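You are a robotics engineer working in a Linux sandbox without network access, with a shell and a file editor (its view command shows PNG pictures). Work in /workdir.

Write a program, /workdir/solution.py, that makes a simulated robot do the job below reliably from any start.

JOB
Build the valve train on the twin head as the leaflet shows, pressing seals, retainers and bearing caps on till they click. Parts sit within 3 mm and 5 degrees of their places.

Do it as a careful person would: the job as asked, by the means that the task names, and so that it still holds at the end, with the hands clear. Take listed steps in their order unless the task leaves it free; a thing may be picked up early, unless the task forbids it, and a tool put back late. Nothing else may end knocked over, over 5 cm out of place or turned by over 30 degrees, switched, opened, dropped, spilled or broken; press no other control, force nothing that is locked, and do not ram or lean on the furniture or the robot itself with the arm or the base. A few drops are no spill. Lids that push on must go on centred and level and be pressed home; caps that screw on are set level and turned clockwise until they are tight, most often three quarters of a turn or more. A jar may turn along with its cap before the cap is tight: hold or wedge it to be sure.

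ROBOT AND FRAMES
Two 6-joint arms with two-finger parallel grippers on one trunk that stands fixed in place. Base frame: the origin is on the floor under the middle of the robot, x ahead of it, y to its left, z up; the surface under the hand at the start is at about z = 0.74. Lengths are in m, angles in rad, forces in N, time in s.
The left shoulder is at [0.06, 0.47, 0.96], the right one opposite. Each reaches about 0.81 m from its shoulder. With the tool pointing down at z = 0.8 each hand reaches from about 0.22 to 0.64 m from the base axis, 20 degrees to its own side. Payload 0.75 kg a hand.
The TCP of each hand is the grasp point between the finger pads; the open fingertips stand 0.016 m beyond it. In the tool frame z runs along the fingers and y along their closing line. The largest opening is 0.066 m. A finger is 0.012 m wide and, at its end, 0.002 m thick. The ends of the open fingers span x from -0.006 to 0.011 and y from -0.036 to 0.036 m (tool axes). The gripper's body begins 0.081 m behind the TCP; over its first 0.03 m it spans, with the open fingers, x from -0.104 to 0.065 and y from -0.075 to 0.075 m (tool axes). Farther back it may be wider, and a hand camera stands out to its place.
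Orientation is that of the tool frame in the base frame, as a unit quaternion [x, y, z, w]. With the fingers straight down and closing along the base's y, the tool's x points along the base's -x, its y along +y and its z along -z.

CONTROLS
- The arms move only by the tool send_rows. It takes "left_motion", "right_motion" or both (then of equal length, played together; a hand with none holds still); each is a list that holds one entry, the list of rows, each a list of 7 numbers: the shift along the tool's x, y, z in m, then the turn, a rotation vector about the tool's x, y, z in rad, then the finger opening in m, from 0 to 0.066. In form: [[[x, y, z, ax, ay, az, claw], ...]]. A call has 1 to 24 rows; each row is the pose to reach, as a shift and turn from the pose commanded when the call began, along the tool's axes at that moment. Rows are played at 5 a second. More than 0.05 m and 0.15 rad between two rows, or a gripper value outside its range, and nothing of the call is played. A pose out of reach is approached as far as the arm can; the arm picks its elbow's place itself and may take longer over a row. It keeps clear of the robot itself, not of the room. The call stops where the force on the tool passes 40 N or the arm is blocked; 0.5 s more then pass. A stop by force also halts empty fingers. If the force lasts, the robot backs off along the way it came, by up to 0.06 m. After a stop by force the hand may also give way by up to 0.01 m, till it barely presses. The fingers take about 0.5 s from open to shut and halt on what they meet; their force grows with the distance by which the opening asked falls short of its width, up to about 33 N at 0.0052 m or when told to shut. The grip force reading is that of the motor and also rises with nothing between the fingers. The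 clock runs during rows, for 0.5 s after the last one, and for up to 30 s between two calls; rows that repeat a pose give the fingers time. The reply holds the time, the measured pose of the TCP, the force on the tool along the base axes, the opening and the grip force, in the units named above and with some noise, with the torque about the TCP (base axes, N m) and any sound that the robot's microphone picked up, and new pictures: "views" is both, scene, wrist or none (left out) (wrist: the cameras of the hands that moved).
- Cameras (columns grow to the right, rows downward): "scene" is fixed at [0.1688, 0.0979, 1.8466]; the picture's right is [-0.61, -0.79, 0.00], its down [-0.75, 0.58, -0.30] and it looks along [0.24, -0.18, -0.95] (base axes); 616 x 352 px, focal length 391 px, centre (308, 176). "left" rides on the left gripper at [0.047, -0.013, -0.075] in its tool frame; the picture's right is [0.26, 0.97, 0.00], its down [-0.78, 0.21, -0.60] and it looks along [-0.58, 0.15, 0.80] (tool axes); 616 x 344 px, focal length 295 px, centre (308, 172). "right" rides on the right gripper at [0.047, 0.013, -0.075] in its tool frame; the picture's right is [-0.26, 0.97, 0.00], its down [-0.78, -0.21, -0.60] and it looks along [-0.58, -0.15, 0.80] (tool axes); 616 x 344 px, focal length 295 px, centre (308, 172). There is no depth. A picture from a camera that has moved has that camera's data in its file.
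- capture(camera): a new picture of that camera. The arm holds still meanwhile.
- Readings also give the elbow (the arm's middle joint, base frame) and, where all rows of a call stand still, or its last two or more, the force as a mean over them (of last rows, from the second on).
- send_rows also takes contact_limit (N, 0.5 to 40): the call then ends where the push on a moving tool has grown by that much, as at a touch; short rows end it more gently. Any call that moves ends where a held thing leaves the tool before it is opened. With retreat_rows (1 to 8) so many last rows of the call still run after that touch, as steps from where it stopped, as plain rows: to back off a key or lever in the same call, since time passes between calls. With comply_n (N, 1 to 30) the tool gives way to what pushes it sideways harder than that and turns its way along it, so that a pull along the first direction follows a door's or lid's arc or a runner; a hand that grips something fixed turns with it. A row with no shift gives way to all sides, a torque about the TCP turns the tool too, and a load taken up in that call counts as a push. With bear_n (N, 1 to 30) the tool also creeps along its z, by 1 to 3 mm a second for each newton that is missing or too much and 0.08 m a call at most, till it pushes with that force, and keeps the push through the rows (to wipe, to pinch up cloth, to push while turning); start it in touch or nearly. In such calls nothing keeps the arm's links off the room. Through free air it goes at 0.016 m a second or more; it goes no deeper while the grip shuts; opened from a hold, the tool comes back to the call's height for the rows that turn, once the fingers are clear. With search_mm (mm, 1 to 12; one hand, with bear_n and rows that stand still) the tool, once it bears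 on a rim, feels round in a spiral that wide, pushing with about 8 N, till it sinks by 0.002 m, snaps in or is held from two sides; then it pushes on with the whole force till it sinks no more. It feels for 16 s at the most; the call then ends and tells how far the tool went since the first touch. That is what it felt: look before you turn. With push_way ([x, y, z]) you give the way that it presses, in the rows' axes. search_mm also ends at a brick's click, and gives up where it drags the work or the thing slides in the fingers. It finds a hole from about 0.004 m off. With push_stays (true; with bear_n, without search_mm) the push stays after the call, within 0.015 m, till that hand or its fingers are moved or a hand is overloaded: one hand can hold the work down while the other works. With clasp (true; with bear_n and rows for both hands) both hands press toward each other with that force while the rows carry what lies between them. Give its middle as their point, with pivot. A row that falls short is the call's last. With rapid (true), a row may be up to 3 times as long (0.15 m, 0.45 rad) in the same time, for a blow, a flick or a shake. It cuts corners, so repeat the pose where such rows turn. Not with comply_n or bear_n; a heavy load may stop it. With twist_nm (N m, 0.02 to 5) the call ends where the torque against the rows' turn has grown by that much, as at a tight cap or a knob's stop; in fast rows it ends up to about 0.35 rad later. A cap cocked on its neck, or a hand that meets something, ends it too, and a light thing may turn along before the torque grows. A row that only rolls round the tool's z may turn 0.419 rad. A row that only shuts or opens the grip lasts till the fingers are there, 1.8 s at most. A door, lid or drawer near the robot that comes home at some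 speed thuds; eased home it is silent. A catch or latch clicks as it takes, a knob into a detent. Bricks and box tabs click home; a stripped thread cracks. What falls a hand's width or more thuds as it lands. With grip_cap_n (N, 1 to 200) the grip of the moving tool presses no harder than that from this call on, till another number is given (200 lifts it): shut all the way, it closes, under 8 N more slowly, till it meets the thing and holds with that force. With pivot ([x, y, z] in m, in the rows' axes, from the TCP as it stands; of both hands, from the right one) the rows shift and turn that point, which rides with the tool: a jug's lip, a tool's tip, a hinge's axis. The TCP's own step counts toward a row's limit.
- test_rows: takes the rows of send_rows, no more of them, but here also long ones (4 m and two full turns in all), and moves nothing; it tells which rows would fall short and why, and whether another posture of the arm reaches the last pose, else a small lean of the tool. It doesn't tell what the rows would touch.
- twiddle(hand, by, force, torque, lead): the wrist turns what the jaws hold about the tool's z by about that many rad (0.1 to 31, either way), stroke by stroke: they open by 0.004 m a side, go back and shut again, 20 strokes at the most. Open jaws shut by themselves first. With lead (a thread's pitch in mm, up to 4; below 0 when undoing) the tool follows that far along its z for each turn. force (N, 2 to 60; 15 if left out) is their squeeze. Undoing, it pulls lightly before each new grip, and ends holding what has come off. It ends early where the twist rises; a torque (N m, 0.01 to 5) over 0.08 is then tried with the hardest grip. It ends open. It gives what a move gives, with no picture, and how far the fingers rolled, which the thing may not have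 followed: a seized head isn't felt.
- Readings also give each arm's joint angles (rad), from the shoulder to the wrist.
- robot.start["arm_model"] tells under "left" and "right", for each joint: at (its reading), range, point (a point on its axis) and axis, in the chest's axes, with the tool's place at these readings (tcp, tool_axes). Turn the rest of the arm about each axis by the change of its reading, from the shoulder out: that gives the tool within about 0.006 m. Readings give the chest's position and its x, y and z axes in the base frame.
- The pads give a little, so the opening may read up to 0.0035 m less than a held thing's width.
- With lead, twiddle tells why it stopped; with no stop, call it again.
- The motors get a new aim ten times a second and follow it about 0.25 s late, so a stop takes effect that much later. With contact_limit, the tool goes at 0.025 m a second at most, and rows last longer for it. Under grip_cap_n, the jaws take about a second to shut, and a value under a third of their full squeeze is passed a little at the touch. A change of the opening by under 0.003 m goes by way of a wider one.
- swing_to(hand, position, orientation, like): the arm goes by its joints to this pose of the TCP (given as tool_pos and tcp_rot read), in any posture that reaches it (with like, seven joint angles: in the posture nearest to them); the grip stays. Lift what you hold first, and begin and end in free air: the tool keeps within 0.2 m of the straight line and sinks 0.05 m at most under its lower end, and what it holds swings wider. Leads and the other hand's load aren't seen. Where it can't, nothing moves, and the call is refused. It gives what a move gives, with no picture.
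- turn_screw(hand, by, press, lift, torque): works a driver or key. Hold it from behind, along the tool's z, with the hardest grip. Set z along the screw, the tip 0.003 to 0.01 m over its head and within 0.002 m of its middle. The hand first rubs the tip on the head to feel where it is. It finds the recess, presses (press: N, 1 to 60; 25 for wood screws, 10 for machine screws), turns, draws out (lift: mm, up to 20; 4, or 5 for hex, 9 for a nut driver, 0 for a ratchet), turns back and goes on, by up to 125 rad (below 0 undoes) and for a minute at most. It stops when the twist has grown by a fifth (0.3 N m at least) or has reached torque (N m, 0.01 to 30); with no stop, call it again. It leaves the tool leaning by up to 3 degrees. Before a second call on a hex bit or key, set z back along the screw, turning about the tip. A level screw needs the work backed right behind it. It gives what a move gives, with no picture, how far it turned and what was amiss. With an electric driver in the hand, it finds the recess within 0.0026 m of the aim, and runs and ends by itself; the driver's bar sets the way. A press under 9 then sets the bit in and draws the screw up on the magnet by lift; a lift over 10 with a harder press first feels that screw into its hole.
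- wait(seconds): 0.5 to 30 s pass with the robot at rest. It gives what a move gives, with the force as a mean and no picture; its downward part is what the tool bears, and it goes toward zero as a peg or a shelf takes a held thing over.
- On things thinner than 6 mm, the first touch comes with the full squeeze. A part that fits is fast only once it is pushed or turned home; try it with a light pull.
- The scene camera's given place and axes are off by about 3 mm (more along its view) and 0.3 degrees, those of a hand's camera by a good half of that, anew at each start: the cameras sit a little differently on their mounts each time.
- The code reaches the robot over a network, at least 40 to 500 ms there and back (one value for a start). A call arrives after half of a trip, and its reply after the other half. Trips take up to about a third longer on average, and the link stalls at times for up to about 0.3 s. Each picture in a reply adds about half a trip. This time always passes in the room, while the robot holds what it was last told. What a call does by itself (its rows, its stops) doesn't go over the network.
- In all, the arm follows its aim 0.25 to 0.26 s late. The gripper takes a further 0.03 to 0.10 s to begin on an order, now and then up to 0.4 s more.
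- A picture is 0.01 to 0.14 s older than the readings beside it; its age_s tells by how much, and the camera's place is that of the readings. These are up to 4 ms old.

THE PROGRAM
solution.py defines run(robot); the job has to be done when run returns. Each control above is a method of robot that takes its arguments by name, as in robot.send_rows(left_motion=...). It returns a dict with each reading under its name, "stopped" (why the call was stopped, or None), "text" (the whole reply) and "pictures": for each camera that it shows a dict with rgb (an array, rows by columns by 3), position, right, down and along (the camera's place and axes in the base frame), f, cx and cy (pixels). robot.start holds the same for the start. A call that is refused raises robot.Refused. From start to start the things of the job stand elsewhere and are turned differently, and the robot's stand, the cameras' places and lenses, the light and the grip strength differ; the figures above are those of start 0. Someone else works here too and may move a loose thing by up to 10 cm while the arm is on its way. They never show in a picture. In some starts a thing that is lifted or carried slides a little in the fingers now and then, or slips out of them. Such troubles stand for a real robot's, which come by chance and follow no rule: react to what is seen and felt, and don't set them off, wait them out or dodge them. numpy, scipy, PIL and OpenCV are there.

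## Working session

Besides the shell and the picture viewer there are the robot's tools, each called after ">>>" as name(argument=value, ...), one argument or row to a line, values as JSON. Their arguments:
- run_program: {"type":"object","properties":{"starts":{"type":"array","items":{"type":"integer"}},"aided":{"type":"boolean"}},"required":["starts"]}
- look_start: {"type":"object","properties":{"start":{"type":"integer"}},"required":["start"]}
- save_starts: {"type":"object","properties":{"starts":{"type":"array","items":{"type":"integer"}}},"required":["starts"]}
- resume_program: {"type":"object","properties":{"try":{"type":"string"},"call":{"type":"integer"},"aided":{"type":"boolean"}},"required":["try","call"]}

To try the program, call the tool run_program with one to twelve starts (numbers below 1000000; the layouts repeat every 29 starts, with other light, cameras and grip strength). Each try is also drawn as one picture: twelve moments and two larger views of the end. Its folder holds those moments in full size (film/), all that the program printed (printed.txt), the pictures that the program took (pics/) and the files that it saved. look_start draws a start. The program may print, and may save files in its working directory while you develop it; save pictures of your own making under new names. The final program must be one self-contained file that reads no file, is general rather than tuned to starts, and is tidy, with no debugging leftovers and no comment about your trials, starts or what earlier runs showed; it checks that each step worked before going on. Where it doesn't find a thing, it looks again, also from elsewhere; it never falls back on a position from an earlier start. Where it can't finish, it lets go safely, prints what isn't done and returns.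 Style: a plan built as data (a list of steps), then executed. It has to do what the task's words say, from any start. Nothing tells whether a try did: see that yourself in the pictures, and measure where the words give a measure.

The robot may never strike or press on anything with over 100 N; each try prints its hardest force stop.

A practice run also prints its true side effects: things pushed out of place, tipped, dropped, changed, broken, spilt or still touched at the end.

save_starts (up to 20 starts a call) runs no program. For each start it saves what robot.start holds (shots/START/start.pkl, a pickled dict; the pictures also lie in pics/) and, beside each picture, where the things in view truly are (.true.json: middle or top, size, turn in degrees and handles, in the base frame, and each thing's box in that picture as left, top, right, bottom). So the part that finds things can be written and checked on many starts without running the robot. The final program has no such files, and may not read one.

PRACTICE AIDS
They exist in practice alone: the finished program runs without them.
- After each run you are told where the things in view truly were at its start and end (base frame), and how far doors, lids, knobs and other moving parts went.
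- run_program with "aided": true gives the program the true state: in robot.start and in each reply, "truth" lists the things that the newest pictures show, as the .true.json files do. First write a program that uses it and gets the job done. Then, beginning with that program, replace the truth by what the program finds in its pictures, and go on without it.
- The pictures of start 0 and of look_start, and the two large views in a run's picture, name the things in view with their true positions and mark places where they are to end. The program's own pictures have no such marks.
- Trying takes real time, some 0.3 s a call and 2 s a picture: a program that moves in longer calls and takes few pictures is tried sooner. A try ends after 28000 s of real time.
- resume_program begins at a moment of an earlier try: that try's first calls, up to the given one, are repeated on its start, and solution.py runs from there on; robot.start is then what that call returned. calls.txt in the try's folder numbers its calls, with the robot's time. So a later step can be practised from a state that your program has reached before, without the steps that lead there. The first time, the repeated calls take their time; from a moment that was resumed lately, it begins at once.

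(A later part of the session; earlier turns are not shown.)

```bash
cd /workdir; cat src/h_find.py src/g_world.py src/k_plan.py
```

```text
# ---------------------------------------------------------------- finding loose things

WHOLE_TABLE = ((0.16, -0.68), (0.80, 0.68))
BACK_OF_TABLE = ((0.50, -0.60), (1.0, 0.45))
OWN_COLOURS = (rubber, coil, black)


class Overview:
    """Views laid together as seen from above: a thing's colour, and the run of edges, at the height of its rim."""

    def __init__(self, looks, views, world, area, highest):
        self.looks, self.cell = looks, max(looks.size.max() / 95, 1.4 * MM)
        x, y = np.meshgrid(*(np.arange(low, high, self.cell) for low, high in zip(*area)), indexing="ij")
        floor = world.floor(x, y)
        self.free = (floor <= highest) & (top_at(x, y, world.keep_out) == TABLE)
        self.points = np.dstack([x, y, np.where(self.free, floor, TABLE) + looks.rim + (looks is CAMSHAFT) * 23 * MM])
        sums = np.zeros(x.shape + (4,), np.float32)
        for view in views:
            coarse = self.points[2::5, 2::5]
            seen = view.shows(coarse, 0) & (np.linalg.norm(coarse - view.pose.p, axis=2) < 0.5)
            seen[seen] = ~hidden(coarse[seen], view.pose.p, [(HEAD, world.head)], -2 * MM)
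            if seen.sum() > 3:
                window = tuple(slice(5 * index.min(), 5 * index.max() + 5) for index in np.nonzero(seen))
                mask = np.pad(seen, (0, 1)).repeat(5, 0).repeat(5, 1)[:len(x), :x.shape[1]]
                sums[window] += self.evidence(view, self.points[window], mask[window])
        sums /= sums[..., 3:] + 0.01
        self.colour, self.edges = sums[..., 0], cv2.GaussianBlur(sums[..., 1:3], (0, 0), 1.0)

    def evidence(self, view, points, mask):
        """Weighted layers: colour, the two parts of the edges' doubled angle, and the weight itself."""
        pixels, distance = view.project(points), np.linalg.norm(points - view.pose.p, axis=2)
        scale = view.f / np.median(distance[mask])
        image = view.sample(pixels, self.looks.edges, scale).reshape(mask.shape + (-1,))
        gy, gx = (cv2.Scharr(image, cv2.CV_32F, dx, 1 - dx).reshape(image.shape) / 32 for dx in (1, 0))
        strength = (gx * gx + gy * gy).mean(2) + 9
        layers = [view.sample(pixels, self.looks.colour, scale), (gx * gx - gy * gy).mean(2) / strength,
                  (2 * gx * gy).mean(2) / strength, np.ones(mask.shape)]
        return np.dstack(layers) * (mask * view.open_at(pixels) * (0.3 / distance) ** 4)[..., None]

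    def outline_match(self, heading):
        """How well the edges follow the thing's rim if it stands at each cell."""
        points, tangents = self.looks.shape.outline(9 * EZ)
        keep = (abs(points[:, 2] - self.looks.rim) < 1.5 * MM + (self.looks is CAMSHAFT) * 6 * MM) & (abs(tangents[:, 2]) < 0.7)
        cells = np.rint(points[keep] @ about_z(heading).T / self.cell).astype(int)[:, :2]
        doubled = 2 * (np.arctan2(tangents[keep, 1], tangents[keep, 0]) + heading)
        half, match = abs(cells).max(), 0
        for layer, part in enumerate((np.cos(doubled), np.sin(doubled))):
            kernel = np.zeros((2 * half + 1,) * 2, np.float32)
            np.add.at(kernel, tuple((cells + half).T), -part / len(cells))
            match = match + cv2.filter2D(self.edges[..., layer], -1, kernel, borderType=cv2.BORDER_CONSTANT)
        return match

    def colour_match(self, heading):
        """How well the colour has the thing's pattern if it stands at each cell."""
        reach = self.looks.size[:2] / 2 + abs(self.looks.middle[:2]) + 6 * MM
        steps = np.arange(-int(norm(reach) / self.cell), int(norm(reach) / self.cell) + 1) * self.cell
        points = np.dstack(np.meshgrid(steps, steps, -0.03, indexing="ij")) @ about_z(heading)
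        near = (abs(points[..., :2]) < reach).all(2)
        own, other = (shape.front(points[near], 9 * EZ) for shape in self.looks.skin)
        kernel = np.zeros(near.shape, np.float32)
        kernel[near] = np.where(own > other, 1 / (own > other).sum(), -1 / (own <= other).sum())
        return cv2.filter2D(self.colour, -1, kernel, borderType=cv2.BORDER_CONSTANT)

    def peaks(self, response, least, count):
        response, found = response * self.free, []
        while len(found) < count and response.max() > least:
            i, j = np.unravel_index(response.argmax(), response.shape)
            found.append((i, j))
            cv2.circle(response, (int(j), int(i)), int(min(0.7 * self.looks.size[1], 0.03) / self.cell), -1, -1)
        return found

    def seeds(self, count):
        """The likeliest places of the thing, each with its heading."""
        looks = self.looks
        if looks.round:
            blur = looks.size[0] / 4 / self.cell
            colour = cv2.GaussianBlur(self.colour, (0, 0), blur)
            rims = [] if looks is SPRING else self.peaks(self.outline_match(0) * (0.15 + ramp(colour, 0, 0.4)), 0.1, count)
            spots = self.peaks(colour - cv2.GaussianBlur(self.colour, (0, 0), 2.5 * blur), 0.07, count)
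            return [(self.points[a], 0) for a in rims + [a for a in spots if all(math.dist(a, b) > 1.3 * blur for b in rims)]]
        best, headings = np.zeros(self.colour.shape), np.zeros(self.colour.shape)
        for heading in np.arange(0, 2 * math.pi / len(looks.spins), 3.5 * self.cell / looks.size.max()):
            match = self.outline_match(heading) + self.colour_match(heading)
            headings[match > best] = heading
            best = np.maximum(best, match)
        return [(self.points[cell], headings[cell]) for cell in self.peaks(best, 0.25, count)]


def likeness(looks, view, pose):
    """How well the view has the thing's colour where the pose puts it, and the shift that would suit better."""
    middle = pose(looks.middle)
    scale, outline = view.scale(middle), view.project(pose(looks.corners))
    low, high = np.clip([outline.min(0) - 2 * MM * scale, outline.max(0) + 2 * MM * scale], 0, view.rgb.shape[1::-1])
    pixels = np.dstack(np.meshgrid(*np.linspace(low, high, 60 if looks.large else 26).T))
    seen = view.sample(pixels, looks.colour, scale)
    shown = view.open_at(pixels)
    pixels, seen = pixels[shown], seen[shown]
    behind = pose.inv(view.pose.p + view.ray(pixels) * (view.f / scale + norm(looks.size)))
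    eye = pose.inv(view.pose.p)
    own, other = (shape.front(behind, eye) for shape in looks.skin)
    expected = own > other
    if expected.sum() < 4 or seen.sum() < 1:
        return 0.0, np.zeros(3)
    stray = seen[~expected & (looks.shape.front(behind, eye, 12 * MM) >= 0)].sum() if looks.colour in OWN_COLOURS else 0
    shift = np.diff(view.at_height([pixels[expected].mean(0), seen @ pixels / seen.sum()], middle[2]), axis=0)[0]
    return seen[expected].sum() / (expected.sum() + stray), shift


def fit_thing(looks, view, guess, prior, reaches, blockers=(), pivot=None):
    """Fits a thing's edges, turning it about its middle or another point of its own."""
    pivot = Pose(looks.middle if pivot is None else pivot)
    fit = fit_edges(view, [(looks.shape, pivot.inv)], guess @ pivot, prior, reaches, blockers, looks.edges)
    fit.pose = fit.pose @ pivot.inv
    return fit


def reaches_for(view, pose, distance):
    """Ever narrower searches (px) for edges that may be so far off."""
    first = np.clip(distance * view.scale(pose.p), 2, 14)
    return np.rint(np.geomspace(first, 2, 2 + int(first > 5) + int(first > 9))).astype(int)


def best_fit(fits):
    """The fit that explains most; the first one unless another is clearly better."""
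    return max(fits, key=lambda fit: fit.share + 0.04 * (fit is fits[0]))


def fit_closely(kind, view, guesses, prior, distance, blockers=(), pivot=None):
    """The best fit to a close view that starts from one of the guesses, turning about the part's middle or a pivot.

    Its pose is as like the first guess as may be; its roll tells how far a camshaft's lobes are turned from there.
    """
    def best(looks, starts):
        return best_fit([fit_thing(looks, view, start, prior, reaches_for(view, start, distance), blockers,
                                   None if pivot is None else start.inv(pivot)) for start in starts])

    fit = best(kind, guesses)
    for looks, alike in kind.closer:
        fit = best(looks, [fit.pose @ other for other in alike])
    pose = Part(kind, fit.pose).like(guesses[0])
    fit.pose, fit.roll = pose, turn_of(pose.r.T @ fit.pose.r)[0] * (kind is CAMSHAFT)
    return fit


def fit_head(view, world, guess, seat, distance, blockers):
    """Where the head stands in a close view of a seat, by its edges and those of what sits firmly on it."""
    loose = (SPRING.shape, CAMSHAFT.shape)
    shapes = [(shape, seat.inv @ pose) for shape, pose in world.assembly() if shape not in loose]
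    blockers = blockers + [(shape, guess @ pose) for shape, pose in world.assembly() if shape in loose]
    starts = [guess @ seat @ Pose(shift) for shift in around(distance, EX, EY)]
    fit = best_fit([fit_edges(view, shapes, start, spread(1.5, 0.4), reaches_for(view, start, distance), blockers)
                    for start in starts])
    note("head", fit.share, fit.count, fit.pose.step_from(starts[0]) / U6)
    mark(view, shapes, fit.pose, blockers)
    return fit.pose @ seat.inv if fit.share > 0.3 else guess


def around(distance, *axes):
    """No shift and, if a single fit can't be trusted to reach so far, shifts each way along the axes."""
    return [np.zeros(3)] + [side * distance * axis for axis in axes for side in (1, -1) if distance > 3 * MM]


def on_face(pose, radii, height):
    """Rings of points round a part's axis (mm)."""
    circle = np.c_[np.cos(HEADINGS), np.sin(HEADINGS), 0 * HEADINGS]
    return np.array([pose((circle * radius + height * EZ) * MM) for radius in radii])


def shows_seated(view, world, kind, seat):
    """Whether a slanting view shows a part of this kind right down in the seat. It tells little along the line of sight.

    An empty bore has nearly a tappet's outline, but the black retainer shows in it.
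    """
    head = fit_head(view, world, world.head, seat, 4 * MM, [(kind.shape, world.head @ seat)])
    guesses = [(head @ seat).shifted(height * MM * EZ) for height in (0, 6, 12)]
    blockers = [(shape, head @ pose) for shape, pose in world.assembly()]
    fit = fit_closely(kind, view, guesses, spread(1, 2, 1, 2), 3 * MM, blockers)
    ends = kind.middle + kind.size * np.array([(-0.45, 0, 0), (0.45, 0, 0)] if kind.large else [(0, 0, 0.45)])
    off = fit.pose(ends) - guesses[0](ends)
    across = np.linalg.norm(np.cross(off, unit(guesses[0](ends) - view.pose.p)), axis=1).max()
    note("confirm", fit.share, fit.count, across / MM, angle_between(view.pose.p - fit.pose.p, EZ) / DEG, off / MM)
    mark(view, kind, fit.pose, blockers)
    if kind is TAPPET and view.sample(view.project(on_face(fit.pose, (6, 10), 24)), dark, 0).mean() > 0.04:
        return False
    return fit.share > 0.33 and fit.count > 20 and across < (2 if kind is TAPPET else 3.3) * MM and abs(off).max() < 10 * MM


def merit(view, looks, pose, blockers):
    """How much of a thing a view shows, and how finely."""
    points = pose(looks.core(0.8))
    shown = view.shows(points, 3)
    shown[shown] = ~hidden(points[shown], view.pose.p, blockers, -3 * MM)
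    return shown.mean() ** 3 / norm(pose.p - view.pose.p) if shown.mean() > 0.45 else 0


def postures(looks, world, spot, heading):
    """Ways in which a thing may rest near a spot: its pose, how far (degrees) it may be tilted further, how usual it is."""
    x, y = spot[:2]
    floor = float(world.floor(x, y))
    if looks is CAMSHAFT:
        askew = [(26, 7, 4, 0.9), (26, -7, 4, 0.9), (40, 0, 4, 0.9)] * (looks in world.dropped)
        return [(Pose((x, y, TABLE + z * MM), about_z(heading + flip) @ about_y(lean * DEG)), play, usual)
                for z, lean, play, usual in [(30, 0, 1, 1), (16, -3, 1, 1)] + askew for flip in (0, math.pi)]
    ways = [(resting(looks, x, y, heading, 0, floor), 0.7, 1)]
    if looks.large:
        return ways
    floors = world.floor(x + 0.65 * looks.size[0] * np.cos(HEADINGS), y + 0.65 * looks.size[0] * np.sin(HEADINGS))
    if np.ptp(floors) > 3 * MM and looks.round:
        downhill = np.angle(np.exp(1j * HEADINGS[floors < floors.mean()]).sum())
        leans = (18, 36, 65, -65) if looks is SPRING else (18, 36)
        ways += [(resting(looks, x, y, downhill, lean * DEG, floors.min()), 6, 0.95) for lean in leans]
    usual = 1 if looks in (SEAL, SPRING) else 0.9 if looks in world.dropped else 0.6
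    headings = HEADINGS[:8] if looks is SPRING else HEADINGS[::2] if looks.round else (heading, heading + math.pi)
    ways += [(resting(looks, x, y, way, math.pi / 2, floor), 3, usual) for way in headings if usual > 0.6]
    return ways + [(resting(looks, x, y, heading, math.pi, floor), 0.7, usual)] * (looks is not SPRING)


def suits_mat(view, pose):
    """How well a camshaft goes with what shows at and beyond its ends, and beside it: the mat, or the rest under it."""
    def shares(paint, frame, along, across):
        """Of the points of a patch that are in sight, the share that has the paint and the share that has not."""
        pixels = view.project(frame([(x * MM, side * y * MM, 0) for x in along for y in across for side in (1, -1)]))
        seen = view.sample(pixels, paint, 0)[view.open_at(pixels)]
        return np.array([seen.sum(), (1 - seen).sum()]) / (len(seen) + 1)

    sideways = unit(np.cross(view.pose.p - pose.p, pose.r[:, 0]))
    facing = Pose(pose.p, np.c_[pose.r[:, 0], sideways, np.cross(pose.r[:, 0], sideways)])
    # Each patch: its paint, where it lies (mm), and how much it speaks against the pose to have and to lack the paint.
    patches = [(bare_mat, range(-104, -70, 4), (3,), (0.6, 0)), (bare_mat, range(80, 118, 4), (3,), (0.6, 0)),
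               (bare_mat, range(-150, -126, 4), (3,), (0, 0.25)), (bare_mat, range(148, 170, 4), (3,), (0, 0.25)),
               (dark, (117, 118), (13, 15, 17), (0, 0.4)), (dark, (-117, -118), (13, 15, 17), (0.3, 0))]
    doubts = [shares(paint, facing, along, across) @ weights for paint, along, across, weights in patches]
    bare, covered = shares(bare_mat, level(*pose.p[:2], TABLE + 6 * MM, pose.yaw), range(-80, 81, 8), (17,))
    doubts.append(0.37 * ((bare > 0.43 * covered) != (pose.p[2] < TABLE + 23 * MM)))
    return np.prod(1 - np.array(doubts))


def suits_face(view, pose):
    """How well a standing tappet's upper end looks as it should: evenly bright if closed, darker within the rim if open."""
    upright = pose.r[2, 2] > 0
    inner, rim = view.sample(view.project(on_face(pose, (11.3, 14), 24 if upright else 0.6)), plain, 0)[..., 0]
    closed = ramp(np.median(inner / (rim + 1)), 0.62, 0.85)
    if abs(pose.r[2, 2]) < 0.7:
        return 1
    return 0.55 + 0.45 * closed if upright else 1.35 - closed * (0.35 + 0.45 * ramp(view.scale(pose.p), 1200, 1700))


def credit(looks, view, fit):
    """How surely a fit shows the thing. Bare metal mirrors the mat and looks like much else: its whole outline must show."""
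    colour = likeness(looks, view, fit.pose)[0] / (0.7 if looks.colour is metal else 1)
    edges = fit.evenness if looks in (RETAINER, TAPPET, CAP) else fit.share
    if looks is CAMSHAFT:
        edges *= 1.7 * suits_mat(view, fit.pose)
    elif looks is TAPPET:
        edges *= suits_face(view, fit.pose)
    elif looks is SEAL or (looks is RETAINER and fit.pose.r[2, 2] < -0.7):
        edges *= 1.25 if looks is SEAL else 1.15
    return edges * min(colour, 1) ** 0.5 * min(fit.count / 12, 1)


def try_posture(looks, views, pose, play, blockers):
    """Fits a posture to each view by itself, the best view last. Returns how well it fits, and the pose."""
    score = total = 0
    for view, weight in views[::-1]:
        fitted = pose
        for _ in range(2 * (looks.round and looks.colour in OWN_COLOURS)):
            fitted = fitted.shifted(np.clip(likeness(looks, view, fitted)[1], -5 * MM, 5 * MM))
        prior = spread(4, play, 3 if looks.large else 12, 0.8 + play / 5)
        fit = fit_thing(looks, view, fitted, prior, reaches_for(view, pose, max(looks.size) ** 0.5 / 45), blockers)
        score += weight * credit(looks, view, fit)
        total += weight
    return score / total, fit.pose


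def likeliest(parts):
    return max(parts, key=lambda part: part.score)


def identify(looks, views, world, ways, without=None):
    """The thing in the likeliest of some postures at one spot, with a score from 0 to 1."""
    first = ways[0][0]
    spot = first(looks.middle)
    blockers = [body for body in world.bodies(without) if body[0].distance(body[1].inv(spot[None]))[0] < 0.08]
    views = sorted(((view, merit(view, looks, first, blockers)) for view in views), key=lambda pair: -pair[1])
    views = [pair for pair in views[:2] if pair[1] > 0.4 * views[0][1]]
    if not views:
        return Part(looks, first, 0)
    tried = []
    for pose, play, usual in ways:
        score, pose = try_posture(looks, views, pose, play, blockers)
        tried.append(Part(looks, pose, score * usual))
        if tried[0].score > 0.8:
            break
    best = likeliest(tried)
    if looks.round and 0.2 < best.score < 0.8:
        score, pose = try_posture(looks, views, best.pose, 12, blockers)
        best = likeliest([best, Part(looks, pose, score * 0.8 * ways[tried.index(best)][2])])
    if looks is SPRING and best.lean > math.pi / 2:
        best.pose = best.pose @ looks.end_for_end
    return best


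def collides(part, bodies):
    """Whether a part would stand in one of the bodies."""
    core = part.pose(part.kind.core(0.45))
    return any((shape.distance(pose.inv(core)) < -1.5 * MM).mean() > 0.15 for shape, pose in bodies)


def find_table(views, world):
    """The table's two corners: how far the mat's colour reaches from the head, within the arms' range."""
    x, y = np.meshgrid(np.arange(0.1, 0.7, 5 * MM), np.arange(-0.6, 0.6, 5 * MM), indexing="ij")
    points = np.dstack([x, y, np.full(x.shape, TABLE)])
    shown = np.array([view.shows(points) for view in views]) & (top_at(x, y, world.obstacles()) == TABLE)
    bare = shown * [view.sample(view.project(points), bare_mat, 0) for view in views]
    limits = []
    for places, middle, others in ((x[:, 0], world.head.p[0], (0, 2)), (y[0], world.head.p[1], (0, 1))):
        beyond = np.r_[places[[0, -1]], places[bare.sum(others) <= 0.2 * shown.sum(others)]]
        limits.append((beyond[beyond < middle].max(), beyond[beyond > middle].min()))
    return np.transpose(limits)


def find_leaflet(views, world):
    """The room that the leaflet takes up, if it shows."""
    seeds = Overview(LEAFLET, views, world, BACK_OF_TABLE, TABLE + 8 * MM).seeds(1)
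    return [(LEAFLET.shape, level(x, y, TABLE, wrap(2 * heading) / 2)) for (x, y, _), heading in seeds]


def find(looks, views, world, count, area=WHOLE_TABLE, without=None):
    """Up to so many things of one kind that the views show and the world doesn't know, the likeliest first."""
    fallen = looks in world.dropped
    seeds = Overview(looks, views, world, area, TABLE + (0.2 if fallen else 8 * MM)).seeds(2 * count + 4)
    spots = [postures(looks, world, *seed) for seed in seeds]
    for seat in world.free_seats(looks) if fallen else ():
        if (area[0] < (world.head @ seat).p[:2]).all() and ((world.head @ seat).p[:2] < area[1]).all():
            spots.append([((world.head @ seat).shifted(height * MM * EZ), 3, 0.9) for height in (0, 6, 12, 18)])
    found, bodies = [], world.obstacles(without)
    for part in sorted((identify(looks, views, world, ways, without) for ways in spots), key=world.belief, reverse=True):
        others = [(looks.shape, other.pose) for other in found]
        if part.score > 0.15 and not collides(part, others + bodies * (world.seat_under(part) is None)):
            found.append(part)
    return found[:count]


# ---------------------------------------------------------------- what is known of the table

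def stand_shape():
    """The robot's own stand."""
    shape = Shape()
    shape.box(-200, 176, -700, 700, 0, 100)
    return shape


def top_at(x, y, bodies):
    """The height of the table, or of the highest block of the level bodies on it, at these places."""
    height = np.full(np.shape(x), TABLE)
    for shape, pose in bodies:
        c, s = pose.r[:2, 0]
        u, v = c * (x - pose.p[0]) + s * (y - pose.p[1]), c * (y - pose.p[1]) - s * (x - pose.p[0])
        for low, high in shape.boxes:
            inside = (u > low[0]) & (u < high[0]) & (v > low[1]) & (v < high[1])
            height = np.where(inside, np.maximum(height, pose.p[2] + high[2]), height)
    return height


class World:
    def __init__(self):
        self.head = self.table = None
        self.fixtures = []
        self.keep_out = [(stand_shape(), level(0, 0, TABLE))]
        self.parts = []
        self.seated = []
        self.dropped = set()
        self.phantoms = []
        self.failed_grips = []

    def loose(self, kind):
        return [part for part in self.parts if part.kind is kind]

    def on_head(self, part):
        return top_at(*part.middle[:2], [(HEAD, self.head)]) > TABLE

    def belief(self, part):
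        """A part's score, lowered where the eye has been deceived before and among the many edges of the head."""
        deceived = sum(kind is part.kind and norm(place - part.middle) < 0.012 for kind, place in self.phantoms)
        on_block = self.floor(*part.middle[:2]) > TABLE + 8 * MM
        return part.score * (0.9 ** deceived if part.kind.large else 0.6 ** deceived * 0.8 ** on_block)

    def leniency(self, part):
        """Less is asked of the sight of a part that has fallen over: the mat is mirrored in its flanks."""
        return 0.6 if part.lean > UPRIGHT and self.floor(*part.middle[:2]) < TABLE + 8 * MM else 1

    def free_seats(self, kind):
        return [seat for seat in kind.seats if (kind, seat) not in self.seated]

    def seat_under(self, part):
        """The free seat in or just over which a part has lodged, if it has."""
        for seat in self.free_seats(part.kind) if part.kind in self.dropped else ():
            off = part.like(self.head @ seat).step_from(self.head @ seat)
            if norm(off[:2]) < 6 * MM and -4 * MM < off[2] < 25 * MM and norm(off[3:]) < 20 * DEG:
                return seat
        return None

    def book_seated(self, part, seat):
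        self.parts.remove(part)
        self.seated.append((part.kind, seat))
        self.parts = [other for other in self.parts if self.free_seats(other.kind)]

    def assembly(self):
        """The head and what has been seated on it, in the head's frame."""
        return [(HEAD, Pose())] + [(kind.shape, seat) for kind, seat in self.seated]

    def fixed(self):
        return self.fixtures + [(shape, self.head @ seat) for shape, seat in self.assembly() if self.head]

    def bodies(self, without=None):
        return self.fixed() + [(part.kind.shape, part.pose) for part in self.parts if part is not without]

    def obstacles(self, without=None):
        return self.keep_out + self.bodies(without)

    def floor(self, x, y):
        """The height on which something would come to lie at these places."""
        return top_at(x, y, self.fixed())

    def free_spots(self, part, away_from=None):
        """Spots spread over the mat where the part has room, the middle ones first, each with the headings that fit."""
        kind, bodies = part.kind, self.obstacles(without=part)
        grid = np.array([(x, y) for x in np.arange(0.25, 0.6, 0.015) for y in np.arange(-0.45, 0.46, 0.015)])
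        along = np.linspace(-1, 1, 9) * max(kind.size[0] - kind.size[1], 0) / 2
        radius = max(kind.size[1], kind.size[2] * kind.round) / 2
        room = []
        for heading in HEADINGS[:8] if along.any() else HEADINGS[:1]:
            spine = grid[:, None] + along[:, None] * (math.cos(heading), math.sin(heading))
            points = np.concatenate([spine, np.full(spine.shape[:2] + (1,), TABLE + 3 * MM)], 2)
            inside = np.minimum(spine - self.table[0], self.table[1] - spine).min((1, 2))
            room.append(np.minimum(clearance(points, radius, bodies), inside - radius - 0.03))
        room = np.resize(room, (len(HEADINGS), len(grid))).T
        worth = np.minimum(room.max(1), 0.03) - 0.02 * abs(grid[:, 1])
        shunned = 0.14 + kind.size[0] / 2 if away_from else 0.04 * (part.lean < UPRIGHT)
        worth[(room.max(1) < 12 * MM) | (np.linalg.norm(grid - (away_from or part).middle[:2], axis=1) < shunned)] = -1
        spots = []
        while len(spots) < 24 and worth.max() > -1:
            i = worth.argmax()
            spots.append((*grid[i], HEADINGS[room[i] >= 12 * MM]))
            worth[np.linalg.norm(grid - grid[i], axis=1) < 0.09] = -1
        return spots


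# ---------------------------------------------------------------- the plan

Step = namedtuple("Step", "kind words")
PLAN = [Step(SEAL, "press the four stem seals on, green side up, till they click"),
        Step(SPRING, "set the four valve springs over the stems"),
        Step(RETAINER, "press the four spring retainers on till they click"),
        Step(HOUSING, "set the cam housing on its dowels"),
        Step(TAPPET, "put the four tappets in, closed side up"),
        Step(CAMSHAFT, "lay the camshaft in, its sprocket at the label's end"),
        Step(CAP, "press the two bearing caps on till they click")]


def install(place, kind):
    """Fills all seats of a kind, looking again and trying again where need be."""
    world, searches = place.world, [place.look_closer, place.look_everywhere] * len(VARIANTS)
    for _ in range(20 + 6 * len(kind.seats)):
        if not world.free_seats(kind):
            return
        try:
            move = Planner(place.arms, world).next_move(kind) if world.loose(kind) else None
            if move:
                note("==", move.part.kind.name, move.arm.hand, "cost", move.cost, "tilt", move.grip.tilt / DEG, brief(move.part), "to", move.seat.p / MM if move.seat else move.target.p * 100)
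                carry_out(place, move)
            elif searches:
                searches.pop(0)(kind)
                place.check_lodged(kind)
            else:
                break
        except Mishap as mishap:
            print(f"{kind.name}: {mishap}")
            note("MISHAP", mishap)
    if world.free_seats(kind):
        raise Mishap(f"{len(world.free_seats(kind))} of {len(kind.seats)} seats for a {kind.name} are still empty")


def carry_out(place, move):
    carry = Carry(place, move)
    try:
        carry.do()
    except Astray as mishap:
        print(f"{move.part.kind.name}: {mishap}")
        note("ASTRAY", mishap)
        place.seek(move.part, *carry.falls)
        place.check_lodged(move.part.kind)


def run(robot):
    place, steps = Workplace(robot), list(PLAN)
    try:
        place.get_bearings()
        while steps:
            install(place, steps[0].kind)
            print("Done:", steps.pop(0).words)
    except Mishap as mishap:
        print("Giving up:", mishap)
        for step in steps:
            print("Not done:", step.words)
    place.stand_clear()
```

```bash
cd /workdir; cat src/i_place.py src/j_carry.py
```

```text
# ---------------------------------------------------------------- getting about, and looking

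# Places of the left tool (x, y, z, azimuth, tilt) from which its camera covers its half of the table.
SURVEY = ((0.50, 0.30, 0.95, -15, -25), (0.50, 0.40, 0.95, 30, -12), (0.45, 0.55, 0.95, -105, -25),
          (0.58, 0.45, 1.00, -90, -33), (0.25, 0.55, 0.95, -105, -25), (0.25, 0.45, 1.00, -75, -37),
          (0.25, 0.25, 1.00, -105, -25), (0.40, 0.25, 0.98, -75, 0), (0.50, 0.20, 0.98, -90, 0),
          (0.45, 0.20, 0.98, -120, -12), (0.50, 0.20, 0.98, -135, -12))
# How those places change from one survey to the next.
VARIANTS = ((0, 0, 0, 0, 0), (-0.02, 0.03, 0, 20, 6), (0, 0.02, 0, -20, 6), (-0.03, 0.05, 0.02, 35, 12))
PARKED = (0.40, 0.52, 1.0, 8, 0)
# Above everything that lies loose.
HEADROOM = TABLE + 65 * MM
# The kinds in the order in which they are looked for: the large and the coloured ones first.
SOUGHT = (HOUSING, CAMSHAFT, SPRING, SEAL, RETAINER, CAP, TAPPET)
SURE = 0.35
# Ways to look at a thing: where it is in the camera's frame, and the tool's tilts, the best one first.
Sight = namedtuple("Sight", "place tilts")
CLOSE = Sight((0, 0, 0.24), (-25, -5, 15))
WIDE = Sight((0, -0.08, 0.33), (-25, -5, 15))
SLANTING = Sight((0, 0, 0.21), (10, 0, 20))


def mirrored(arm, x, y, z, azimuth, tilt):
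    side = 1 if arm.hand == "left" else -1
    return Pose((x, side * y, z), leaning(side * azimuth * DEG, tilt * DEG))


def lifted(arm, q, height):
    """The posture q with the tool raised to at least that height, and drawn in if the arm needs that."""
    pose, shoulder, raised = arm.pose_at(q), SHOULDERS[arm.hand], q.copy()
    if pose.p[2] < height:
        wrist = pose.p + (height - pose.p[2]) * EZ - WRIST * pose.r[:, 2] - shoulder
        wrist[:2] *= min(math.sqrt(max(0.59 ** 2 - wrist[2] ** 2, 0.1)) / norm(wrist[:2]), 1)
        raised[1:3] = within_limits(arm, Pose(shoulder + wrist + WRIST * pose.r[:, 2], pose.r))[1:3]
        raised[4] = min(q[4] + (q - raised)[1:3].sum() * math.cos(q[3]), HIGHEST[4])
    return raised


def within_limits(arm, pose):
    return np.clip(arm.joints_for(pose), LOWEST, HIGHEST)


class Workplace:
    """The arms, and what they know of the table."""

    def __init__(self, robot):
        self.arms = [Arm(robot, hand) for hand in HANDS]
        self.world = World()
        self.surveys = 0

    def travel(self, arm, goal, load=None, without=None, look=False):
        """Goes to the goal by the lowest way that clears everything. load: points of what is held."""
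        arm.anchor()
        bodies, end = self.world.obstacles(without), within_limits(arm, goal)
        points = both_fingers(max(arm.claw, arm.gap))[::3]
        points = points if load is None else np.vstack([points, load])
        ways = []
        for height in np.r_[0, np.arange(0.84, 1.07, 0.035)]:
            corners = [arm.q, lifted(arm, arm.q, height), lifted(arm, end, height), end]
            path = [q for a, b in zip(corners, corners[1:]) if norm(b - a) > 1e-3 for q in arm.sweep(a, b)] or [end]
            fine = [arm.q] + [a + (b - a) * s for a, b in zip([arm.q] + path, path) for s in (0.34, 0.67, 1)]
            tools = [arm.pose_at(q) for q in fine]
            moved = np.array([tool(points) for tool in tools])
            room = np.minimum(np.minimum(clearance(moved, 0, bodies), body_room(arm, tools, bodies)),
                              moved[..., 2].min(1) - HEADROOM + 22 * MM)
            away = [np.linalg.norm(moved[:, 0, :2] - moved[i, 0, :2], axis=1) for i in (0, -1)]
            needed = np.minimum(np.minimum(room[0] + away[0] / 4, room[-1] + away[1] / 4) - 3 * MM, 22 * MM)
            ways.append(((room - needed).min(), path))
            if (room >= needed).all():
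                break
        path = max(ways, key=lambda way: way[0])[1]
        note("travel", arm.hand, height, len(path), (room - needed).min() / MM)
        if arm.run(path, rest=int(look), look=look):
            raise Mishap("the arm was stopped on its way")

    def park(self, but=None):
        for arm in self.arms:
            if arm is not but and norm(arm.pose.p - mirrored(arm, *PARKED).p) > 0.05:
                self.travel(arm, mirrored(arm, *PARKED))

    def stand_clear(self):
        for _ in range(3):
            with suppress(Mishap):
                return self.park()

    def both_to(self, place, look=False):
        for arm in self.arms:
            arm.anchor()
        paths = {arm: arm.sweep(arm.q, within_limits(arm, mirrored(arm, *place))) for arm in self.arms}
        play_together({arm: arm.aims_for(path) for arm, path in paths.items()}, 1, look)

    def survey(self):
        """Both hands look over the whole table, each time from other places."""
        if self.world.head:
            self.park()
        views = []
        for place in np.add(SURVEY, VARIANTS[self.surveys % len(VARIANTS)]):
            self.both_to(place, look=True)
            views += [arm.look() for arm in self.arms]
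        self.both_to(PARKED)
        self.surveys += 1
        return views

    def get_bearings(self):
        """Finds the head, learns from it how the arms err, and finds all that lies about."""
        world, views, sightings = self.world, [], []
        while min(sum(s.arm is arm for s in sightings) for arm in self.arms) < 2:
            if self.surveys == len(VARIANTS):
                raise Mishap("the head is not to be seen")
            for view in self.survey():
                views.append(view)
                fit = find_head(view)
                sightings += [Sighting(view, fit)] if fit.share > 0.5 and fit.count > 150 else []
        head = calibrate(self.arms, sightings)
        for view in views:
            view.pose = view.arm.pose_at(view.q) @ view.arm.mount
        world.head = labelled(head, views)
        note("head", len(sightings), world.head.p / MM, world.head.yaw / DEG)
        world.keep_out += find_leaflet(views, world)
        world.fixtures += [(BOARD.shape, level(*b.pose.p[:2], TABLE, b.pose.yaw)) for b in find(BOARD, views, world, 1)]
        world.table = find_table(views, world)
        note("table", world.table / MM)
        self.take_stock(views)
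        cradled = [part for part in world.loose(CAMSHAFT) if part.pose.p[2] > TABLE + 23 * MM]
        for rest in cradled or find(REST, views, world, 1, world.table + np.outer((1, -1), (0.02, 0.02))):
            world.fixtures.append((REST.shape, level(*rest.pose.p[:2], TABLE, rest.pose.yaw)))

    def take_stock(self, views):
        """Finds anew all parts that are not yet seated."""
        world = self.world
        world.parts = []
        for kind in SOUGHT:
            count = len(world.free_seats(kind))
            world.parts += find(kind, views, world, count + 3 * (kind in world.dropped and not kind.large)) if count else []
            note("stock", kind.name, *[brief(part) for part in world.loose(kind)])

    def look_around(self, spot, sight=CLOSE):
        """Views of a spot, one after the other, from sides that differ as much as they can."""
        bodies, options = self.world.obstacles(), []
        for arm, (rank, tilt) in itertools.product(self.arms, enumerate(sight.tilts)):
            tools = [Pose(spot - r @ arm.mount(sight.place), r) for r in (leaning(heading, tilt * DEG) for heading in HEADINGS)]
            tools = [over_table(tool, OPEN, HEADROOM) for tool in tools]
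            costs = reach_costs(arm, tools, OPEN, bodies, 0) + crowding(finger_room(tools, OPEN, bodies), 15 * MM, 30 * MM)
            costs += [5 * hidden(spot[None], tool(arm.mount.p), bodies, -8 * MM)[0] for tool in tools]
            costs += 0.6 * rank + 1.5 * norm(arm.pose.p - spot)
            options += [(cost, arm, tool) for cost, tool in zip(costs, tools) if cost < NO_WAY]
        used = []
        for _ in range(min(len(options), 3)):
            options.sort(key=lambda option: option[0] + sum(3 * math.cos(option[2].yaw - yaw) for yaw in used))
            _, arm, tool = options.pop(0)
            used.append(tool.yaw)
            self.park(but=arm)
            self.travel(arm, tool, look=True)
            yield arm.look()

    def spot(self, part, views, reach):
        """The part as the views show it, where it was or within reach of there. A lying tappet's ends look alike."""
        seen = identify(part.kind, views, self.world, [(part.pose, 0.7 + 5 * part.askew, 1)], part)
        area = part.middle[:2] + np.outer((-1, 1), (1, 1)) * (reach + part.kind.size.max() / 2)
        for rival in find(part.kind, views, self.world, 1, area, part):
            if self.world.belief(rival) > self.world.belief(seen) + 0.05 * part.kind.large:
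                seen = rival
        if part.kind is TAPPET and abs(part.pose.r[2, 2]) < 0.3 and seen.pose.r[:, 2] @ part.pose.r[:, 2] < -0.7:
            seen.pose = seen.pose @ TAPPET.end_for_end
        note("spot", brief(part), "->", brief(seen))
        mark(views[-1], part.kind, seen.pose)
        return seen

    def check_seated(self, part, seat):
        """Books a part as seated if it shows so from one side or another. Returns whether it does."""
        spot = (self.world.head @ seat)(part.kind.shape.bounds[1] * EZ)
        seated = any(shows_seated(view, self.world, part.kind, seat) for view in self.look_around(spot, SLANTING))
        if seated:
            self.world.book_seated(part, seat)
        return seated

    def check_lodged(self, kind):
        """Books those parts without a catch that have come to lie rightly in a seat."""
        for part in self.world.loose(kind):
            seat = self.world.seat_under(part)
            if seat and not kind.click:
                self.check_seated(part, seat)

    def seek(self, part, *poses):
        """Looks from several sides for a part, round each pose that it may have. Forgets it if it doesn't show."""
        world = self.world
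        for pose in poses or [part.pose]:
            part.pose, views = pose, []
            for view, least in zip(self.look_around(part.middle, WIDE if part.kind.large else CLOSE), (0.6, 0.5, SURE)):
                views.append(view)
                seen = self.spot(part, views, 0.13)
                if world.belief(seen) > least * world.leniency(seen) and (len(views) > 1 or not world.on_head(seen)):
                    part.pose, part.score = seen.pose, seen.score
                    return
        world.phantoms += [] if poses else [(part.kind, part.middle)]
        world.parts.remove(part)

    def look_closer(self, kind):
        for part in self.world.loose(kind):
            self.seek(part)

    def look_everywhere(self, kind):
        """Takes stock anew, mistrusting what has been taken for this kind so far."""
        self.world.phantoms += [(kind, part.middle) for part in self.world.loose(kind)]
        self.take_stock(self.survey())


# ---------------------------------------------------------------- carrying one part

def in_axes(weight, r):
    """A weight matrix given in the axes r, in base axes."""
    both = np.kron(np.eye(2), r)
    return both @ weight @ both.T


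def tilt_of(tool):
    return -math.asin(tool.r[2, 0])


class Carry:
    """One move in the doing: takes the part, then seats it or sets it down."""

    STEP = 4.5 * MM
    LEAN = 18 * DEG

    def __init__(self, place, move):
        self.place, self.world, self.move = place, place.world, move
        self.arm, self.part, self.grip, self.kind = move.arm, move.part, move.grip, move.part.kind
        self.head = self.world.head
        self.held, self.last_held, self.falls = None, move.source, []
        # How far a camshaft's lobes are turned about its axis in the hand, and how far the hand is to lean about it.
        self.roll = self.lean = 0.0
        self.from_afar = self.kind.large or self.world.on_head(self.part)
        turns = (0.4, 0.4, 0.15) if self.kind.large else (1, 1, 2 if self.kind.round else 0.6)
        self.slack = np.r_[SLACK[:3], np.array(turns) * DEG]

    def do(self):
        if not self.approach():
            return
        try:
            self.take()
            if self.move.seat:
                self.seat()
            else:
                self.set_down(self.move.target)
        except Mishap:
            self.withdraw()
            raise
        if self.move.seat:
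            self.confirm()

    # ---- picking up

    @property
    def grasp(self):
        return self.grip.grasp(self.part.pose)

    def hover(self):
        above = (self.grasp @ Pose((8 * MM, 0, -45 * MM))).shifted((0.06 if self.kind.large else 0.02) * EZ)
        self.arm.claw = OPEN
        self.place.park(but=self.arm)
        self.place.travel(self.arm, above, look=True)

    def approach(self):
        """Looks at the part again. Returns whether the move still suits the way it lies."""
        part, source = self.part, self.move.source
        part.pose = source
        if self.from_afar:
            self.place.seek(part)
        else:
            self.hover()
            seen = self.place.spot(part, [self.arm.look()], 0.02)
            if seen.score < SURE * self.world.leniency(seen):
                self.fail_grip("it is not where it was seen")
            part.pose, part.score = seen.pose, seen.score
        part.pose = part.like(source)
        change = part.pose.step_from(source)
        note("change", change / U6)
        if part not in self.world.parts or norm(change[:3]) > 15 * MM or norm(change[3:]) > 15 * DEG:
            return False
        for other in self.world.parts:
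            if other is not part and norm(other.middle - part.middle) < 0.07 and norm(change[:2]) < 6 * MM:
                other.pose = other.pose.shifted(change[:3] * (1, 1, 0))
        return finger_room([self.grasp], self.grip.opening, self.world.obstacles(without=part))[0] > -2 * MM

    def sight_source(self, distance):
        """Sees from close by just where the part lies."""
        part, view = self.part, self.arm.look()
        guesses = [part.pose.shifted(shift) for shift in around(distance, EX, EY)]
        prior = spread(2, 0.7 + 3 * part.askew, 2, 0.8)
        fit = fit_closely(self.kind, view, guesses, prior, distance, self.world.bodies(without=part))
        note("mouth", fit.share, fit.count, likeness(self.kind, view, fit.pose)[0], fit.pose.step_from(part.pose) / U6)
        mark(view, self.kind, fit.pose)
        if fit.share < 0.25:
            self.fail_grip("it has gone from under the fingers")
        part.pose, self.roll = fit.pose, fit.roll

    def take(self):
        arm, part, kind, grip = self.arm, self.part, self.kind, self.grip
        if self.from_afar:
            self.hover()
            self.sight_source(4 * MM)
        top = part.pose(kind.corners)[:, 2].max()
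        rise = np.clip(top + 4 * MM - self.grasp(lowest_tip(self.grasp))[2], 8 * MM, 22 * MM)
        arm.claw = grip.opening
        arm.run(arm.straight(self.grasp.shifted(rise * EZ)), rest=1, look=True)
        self.sight_source(3 * MM)
        goal = self.grasp
        arm.run(arm.straight(goal.shifted(2.5 * MM * EZ), step=8 * MM))
< truncated lines 312-323 >
...3):
            if kind.large and burden(arm, arm.pose) > LIFTABLE + 0.01 and not self.world.on_head(part):
                self.haul()
        self.rise()

    def haul(self):
        """Drags a part that lies too far out to be lifted nearer to the shoulder, by a straight way that is free."""
        arm, here, bodies = self.arm, self.arm.pose, self.world.obstacles(without=self.part)
        points, ends = np.vstack([self.load, both_fingers(arm.gap)[::3]]), [here]
        for heading in HEADINGS:
            tools = [here.shifted(about_z(heading) @ EX * way) for way in np.arange(0, 0.25, 0.01)]
            room = np.minimum(clearance(np.array([tool(points) for tool in tools]), 0, bodies), body_room(arm, tools, bodies))
            free = (room >= min(room[0] - 1 * MM, 8 * MM)) & [strain(arm, tool) < NO_WAY for tool in tools]
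            ends += tools[:np.append(free, False).argmin()]
        end = min(ends, key=lambda tool: max(burden(arm, tool), LIFTABLE) + 0.03 * norm(tool.p - here.p))
        arm.anchor()
        arm.run(arm.straight(end.shifted(-1 * MM * EZ), step=0.01))
        note("haul", (end.p - here.p) / MM, burden(arm, here) / MM, burden(arm, arm.pose) / MM, arm.miss(end, PAD) / MM, arm.force)
        self.check_grip()
        self.part.pose = self.move.source = arm.pose @ self.held

    def fail_grip(self, why):
        self.world.failed_grips.append(self.grasp)
        raise Astray(why)

    @property
    def gripping(self):
        return self.arm.claw == 0 and abs(self.arm.gap - self.grip.width + 1 * MM) < 3 * MM

    def check_grip(self):
        if not self.gripping:
            raise Astray("it has slipped out of the fingers")
        self.last_held = self.arm.pose @ self.held

    @property
    def load(self):
        return self.held(self.kind.lattice)

    def rise(self):
        """Goes straight up till the fingers, and what they hold, are clear of what stands below."""
        arm = self.arm
        points = arm.pose(self.load if self.held and self.gripping else lowest_tip(arm.pose)[None])
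        tops = [pose(np.array(shape.bounds))[:, 2].max() for shape, pose in self.world.bodies(without=self.part)
                if shape.distance(pose.inv(points)).min() < 0.03]
        tops += [] if self.held else [self.part.pose(self.kind.corners)[:, 2].max() - 10 * MM]
        height = max(max(tops, default=0) + 15 * MM, HEADROOM) - points[:, 2].min()
        arm.run(arm.straight(arm.pose.shifted(max(height, 10 * MM) * EZ), step=15 * MM))

    def carry_to(self, tool):
        self.check_grip()
        try:
            self.place.travel(self.arm, tool, self.load, self.part, look=True)
        finally:
            self.check_grip()

    def withdraw(self):
        """After a mishap: puts back what is still held, and takes the open hand out of the way."""
        arm = self.arm
        for _ in range(2):
            if self.held and self.gripping:
                with suppress(Mishap):
                    self.rise()
                    return self.set_down(self.move.source)
        if self.held:
            self.world.dropped.add(self.kind)
            first, last = (self.landed(pose) for pose in (self.last_held, arm.pose @ self.held))
            self.falls = [first, last] if norm((first.p - last.p)[:2]) > 0.07 else [last]
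            self.part.pose = last
        self.held = None
        arm.grip(max(self.grip.parting, arm.gap + 4 * MM))
        self.rise()
        arm.grip(OPEN)

    def landed(self, pose, heading=None, lean=0.0):
        """The pose in which the part would rest below this one."""
        x, y, _ = pose(self.kind.middle)
        return resting(self.kind, x, y, pose.yaw if heading is None else heading, lean, float(self.world.floor(x, y)))

    # ---- putting down

    def sight_part(self, view, distance):
        """Sees how the part sits in the fingers, where it may have slid or turned."""
        tool = self.arm.pose
        sigma = np.r_[np.array([3, 0.5, 3]) * MM, np.array([1, 6, 1]) * DEG]
        prior, guess = in_axes(np.diag(sigma ** -2.0), tool.r), tool @ self.held
        slips = [np.r_[shift, 0, 0, 0] for shift in around(1.5 * distance, tool.r[:, 0], tool.r[:, 2])]
        slips += [np.r_[0, 0, 0, angle * DEG * tool.r[:, 1]] for angle in (-5, 5, -11, 11, -19, 19, -28, 28)]
        guesses = [guess.nudged(slip, tool(PAD)) for slip in slips]
        fit = fit_closely(self.kind, view, guesses, prior, distance, pivot=tool(PAD))
        note("hold", fit.share, fit.count, (tool.inv @ fit.pose @ guess.inv @ tool @ Pose(PAD)).step_from(Pose(PAD)) / U6)
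        mark(view, self.kind, fit.pose)
        if fit.share > 0.25:
            self.held, self.roll = tool.inv @ fit.pose, fit.roll
        return fit.share > 0.25

    def tool_to_rest(self, target):
        """The tool's pose that brings the part down at the target, turned rightly if the arm can do that."""
        tool = target @ self.held.inv
        if strain(self.arm, tool) == NO_WAY or not -48 * DEG < tilt_of(tool) < 55 * DEG:
            tool = target @ self.grip.tool
            tool = tool.shifted((target(self.kind.corners)[:, 2].min() - tool(self.load)[:, 2].min()) * EZ)
        return over_table(tool, self.grip.opening)

    def set_down(self, target):
        arm, kind = self.arm, self.kind
        self.carry_to(self.tool_to_rest(target).shifted(0.06 * EZ))
        self.sight_part(arm.look(), 4 * MM)
        goal = self.tool_to_rest(target)
        arm.run(arm.straight(goal.shifted(6 * MM * EZ)))
        self.check_grip()
        arm.run(arm.straight(goal.shifted(-2 * MM * EZ), step=3 * MM))
        note("set", -arm.miss(goal, PAD) / MM, arm.force)
        self.part.pose = target
        if not kind.large:
            lean = round(self.part.lean / (math.pi / 2)) * math.pi / 2
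            heading = math.atan2(target.r[1, 2], target.r[0, 2]) if lean == math.pi / 2 else None
            self.part.pose = self.landed(target, heading, lean)
            self.world.dropped |= {kind} if lean else set()
        self.let_go(self.grip.opening)
        self.rise()

    def let_go(self, opening):
        self.arm.ease()
        self.held = None
        self.arm.grip(opening)

    # ---- seating

    @property
    def target(self):
        """Where the part belongs, by the latest sight of the head."""
        return self.head @ self.world.head.inv @ self.move.target @ Pose(r=about_x(self.lean))

    def lean_toward(self, angle):
        for share in (1, 0.7, 0.4, 0):
            self.lean = share * np.clip(angle, -self.LEAN, self.LEAN)
            if all(strain(self.arm, self.tool_for(height)) < NO_WAY for height in (0, 0.04)):
                break

    def tool_for(self, height):
        return (self.target @ self.held.inv).shifted(height * EZ)

    @property
    def height(self):
        return (self.arm.pose @ self.held).p[2] - self.target.p[2]

    @property
    def offside(self):
        """How far the part's foot is beside its seat, at whichever end is worse."""
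        half = np.zeros(3) if self.kind.round else 0.4 * self.kind.size * (1, 1, 0)
        return np.linalg.norm(self.arm.miss(self.tool_for(0), self.held([half, -half]))[:, :2], axis=1).max()

    @property
    def lowest(self):
        """The height down to which the fingers can take the part."""
        tool = self.tool_for(0)
        return max(self.kind.floor + 0.5 * MM - tool(lowest_tip(tool))[2] + self.target.p[2], -1.5 * MM)

    @property
    def is_in(self):
        return self.height < self.kind.home or (self.kind.click and self.arm.clicked)

    def sight(self, distance):
        """Sees the part in the fingers, and where the head stands as this arm, in this posture, reckons."""
        arm, view = self.arm, self.arm.look()
        self.check_grip()
        if not self.sight_part(view, distance):
            raise Mishap("it is not clear how it sits in the fingers")
        self.head = fit_head(view, self.world, self.head, self.move.seat, distance, [(self.kind.shape, arm.pose @ self.held)])
        self.lean_toward(-self.roll)
        tool = self.tool_for(max(self.lowest, 0))
        if (not -12 * DEG < tilt_of(tool) < max(self.grip.tilt, 25 * DEG) + 10 * DEG or strain(arm, tool) == NO_WAY
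                or self.lowest > self.kind.home - 1 * MM):
            raise Mishap("it has shifted too far in the fingers")

    def centre(self, height):
        """Brings the part's foot exactly over its seat, sinking no lower than the height."""
        for _ in range(4):
            note("centre", self.height / MM, -self.arm.miss(self.tool_for(0), self.held.p)[:2] / MM, self.offside / MM)
            if self.offside > 0.6 * MM:
                self.arm.steer(self.tool_for(max(self.height - 0.5 * MM, height)), self.held.p, self.slack * (1, 1, 2, 1, 1, 1))

    def lower(self, end):
        """Lowers the part step by step to a height over its seat, or till something holds it up or turns it aside."""
        arm, stalls, unloaded = self.arm, 0, math.inf
        while self.height > end + 0.8 * MM and stalls < 2 and not (self.kind.click and arm.clicked):
            before, step = self.height, min(self.height - end, self.STEP)
            stopped = arm.steer(self.tool_for(before - step), self.held.p, self.slack)
            note("lower", (before - step) / MM, -arm.miss(self.tool_for(0), self.held.p) / MM, arm.force)
            self.check_grip()
            stalls = stalls + 1 if before - self.height < 0.4 * step else 0
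            unloaded = min(unloaded, max(arm.force[2], 2))
            if stopped or arm.force[2] > unloaded + 9 or self.offside > 5 * MM:
                break

    def feel_round(self, width):
        """Lets the arm feel for the fit. Returns whether the part sank, and takes the seat to be where it did."""
        arm, before = self.arm, self.height
        arm.play([], rest=4, bear_n=8, search_mm=width, push_way=(arm.pose.r.T @ -EZ).tolist())
        note("felt", -arm.miss(self.tool_for(0), self.held.p) / MM, arm.force)
        self.check_grip()
        sank = before - self.height > 1.8 * MM and self.offside < (width + 3) * MM
        if sank:
            self.held = arm.pose.inv @ self.target.shifted(self.height * EZ)
        return sank

    def insert(self, width):
        """From above the seat: takes aim and goes down as far as the fingers can. Returns whether the part is in."""
        arm, kind = self.arm, self.kind
        self.sight(4 * MM)
        arm.run(arm.straight(self.tool_for(kind.entry + 8 * MM)), rest=1, look=True)
        self.sight(2 * MM)
        if kind.entry - kind.gate > 5 * MM:
            self.centre(kind.entry + 3 * MM)
            self.lower(kind.gate + 7 * MM)
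            if self.height > kind.gate + 10 * MM:
                return False
            self.sight(2 * MM)
        self.centre(kind.gate + 3 * MM)
        self.lower(self.lowest)
        for _ in range(2):
            if self.is_in or self.offside > 5 * MM or not self.feel_round(width):
                break
            self.lower(self.lowest)
        return self.is_in and self.offside < 5 * MM

    def press(self, point):
        """Presses harder bit by bit till the part clicks."""
        arm = self.arm
        for _ in range(7):
            if arm.clicked or arm.force[2] > 26 or arm.push(point, 2.5 * MM):
                break
            note("press", arm.pose(point)[2] / MM - self.target.p[2] / MM, arm.force)

    def press_on_top(self, proud):
        """Presses with the fingertips on the top of a part that has been let go and stands so much too high."""
        arm, top = self.arm, self.target(self.kind.shape.bounds[1] * EZ)
        tip, clear = lowest_tip(arm.pose), max(proud + 8 * MM, 11 * MM)
        touch = arm.pose.shifted(top - arm.pose(tip))
        arm.run(arm.straight(arm.pose.shifted((top[2] + clear + 3 * MM - arm.pose(tip)[2]) * EZ)))
        arm.claw = min(0.55 * self.grip.width, 16 * MM)
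        arm.run(arm.straight(touch.shifted(clear * EZ)), rest=2)
        for height in np.arange(-1 * MM, clear - 2 * MM, 4 * MM)[::-1]:
            if arm.steer(touch.shifted(height * EZ), tip) or arm.force[2] > 20:
                break
        self.press(tip)
        arm.ease()
        arm.run(arm.straight(arm.pose.shifted(6 * MM * EZ)))

    def swing(self, lean):
        """Leans the hand about the axis of the camshaft, so high over its saddles that the lobes clear the tappets."""
        arm = self.arm
        arm.run(arm.straight(self.tool_for(5 * MM)))
        self.lean_toward(lean)
        arm.run(arm.straight(self.tool_for(5 * MM)))
        note("swing", self.lean / DEG, self.roll / DEG, self.arm.miss(self.tool_for(0), self.held.p) / MM, self.arm.force)

    def turn_lobes(self):
        """Turns the camshaft in its saddles, stroke by stroke, till its lobes stand as the leaflet shows or turn no more."""
        arm, before = self.arm, math.inf
        while 4 * DEG < abs(wrong := wrap(self.lean + self.roll)) < before - 2 * DEG:
            before, height = abs(wrong), self.height
            arm.ease()
            arm.grip(self.grip.opening)
            self.swing(wrong / 2)
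            arm.settle(self.tool_for(height), self.held.p)
            arm.grip(0)
            self.roll = wrong - self.lean
            self.swing(-self.roll)
            self.sight_part(arm.look(), 2 * MM)
            self.centre(3 * MM)
            self.lower(self.lowest)

    def seat(self):
        arm, kind = self.arm, self.kind
        for width in (3, 4):
            self.lean_toward(-self.roll)
            self.carry_to(self.tool_for(kind.entry + 22 * MM))
            arm.clicked = False
            if self.insert(width):
                break
            arm.ease()
            self.rise()
        else:
            self.world.failed_grips.append(self.tool_for(0))
            raise Mishap("it does not go into its seat")
        if kind.click and self.lowest <= 0:
            self.press(self.held.p)
        if kind is CAMSHAFT:
            self.turn_lobes()
        proud, cocked = self.height, kind is TAPPET and self.height > self.lowest + 1.5 * MM
        note("release", proud / MM, self.lowest / MM, self.lean / DEG, self.roll / DEG)
        self.part.pose = self.world.head @ self.move.seat
        self.let_go(self.grip.parting)
        if cocked:
            self.press_on_top(proud)
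        for _ in range(2):
            if kind.click and not arm.clicked:
                self.press_on_top(proud)
        self.rise()

    def confirm(self):
        """Books the part as seated if it has clicked and not come off since or, if it has no catch, shows in its seat."""
        arm, kind, seat = self.arm, self.kind, self.move.seat
        arm.claw = OPEN
        if kind.click and arm.clicked:
            self.world.book_seated(self.part, seat)
        elif kind.click or not self.place.check_seated(self.part, seat):
            self.world.dropped.add(kind)
            raise Astray("it is not home in its seat")
```

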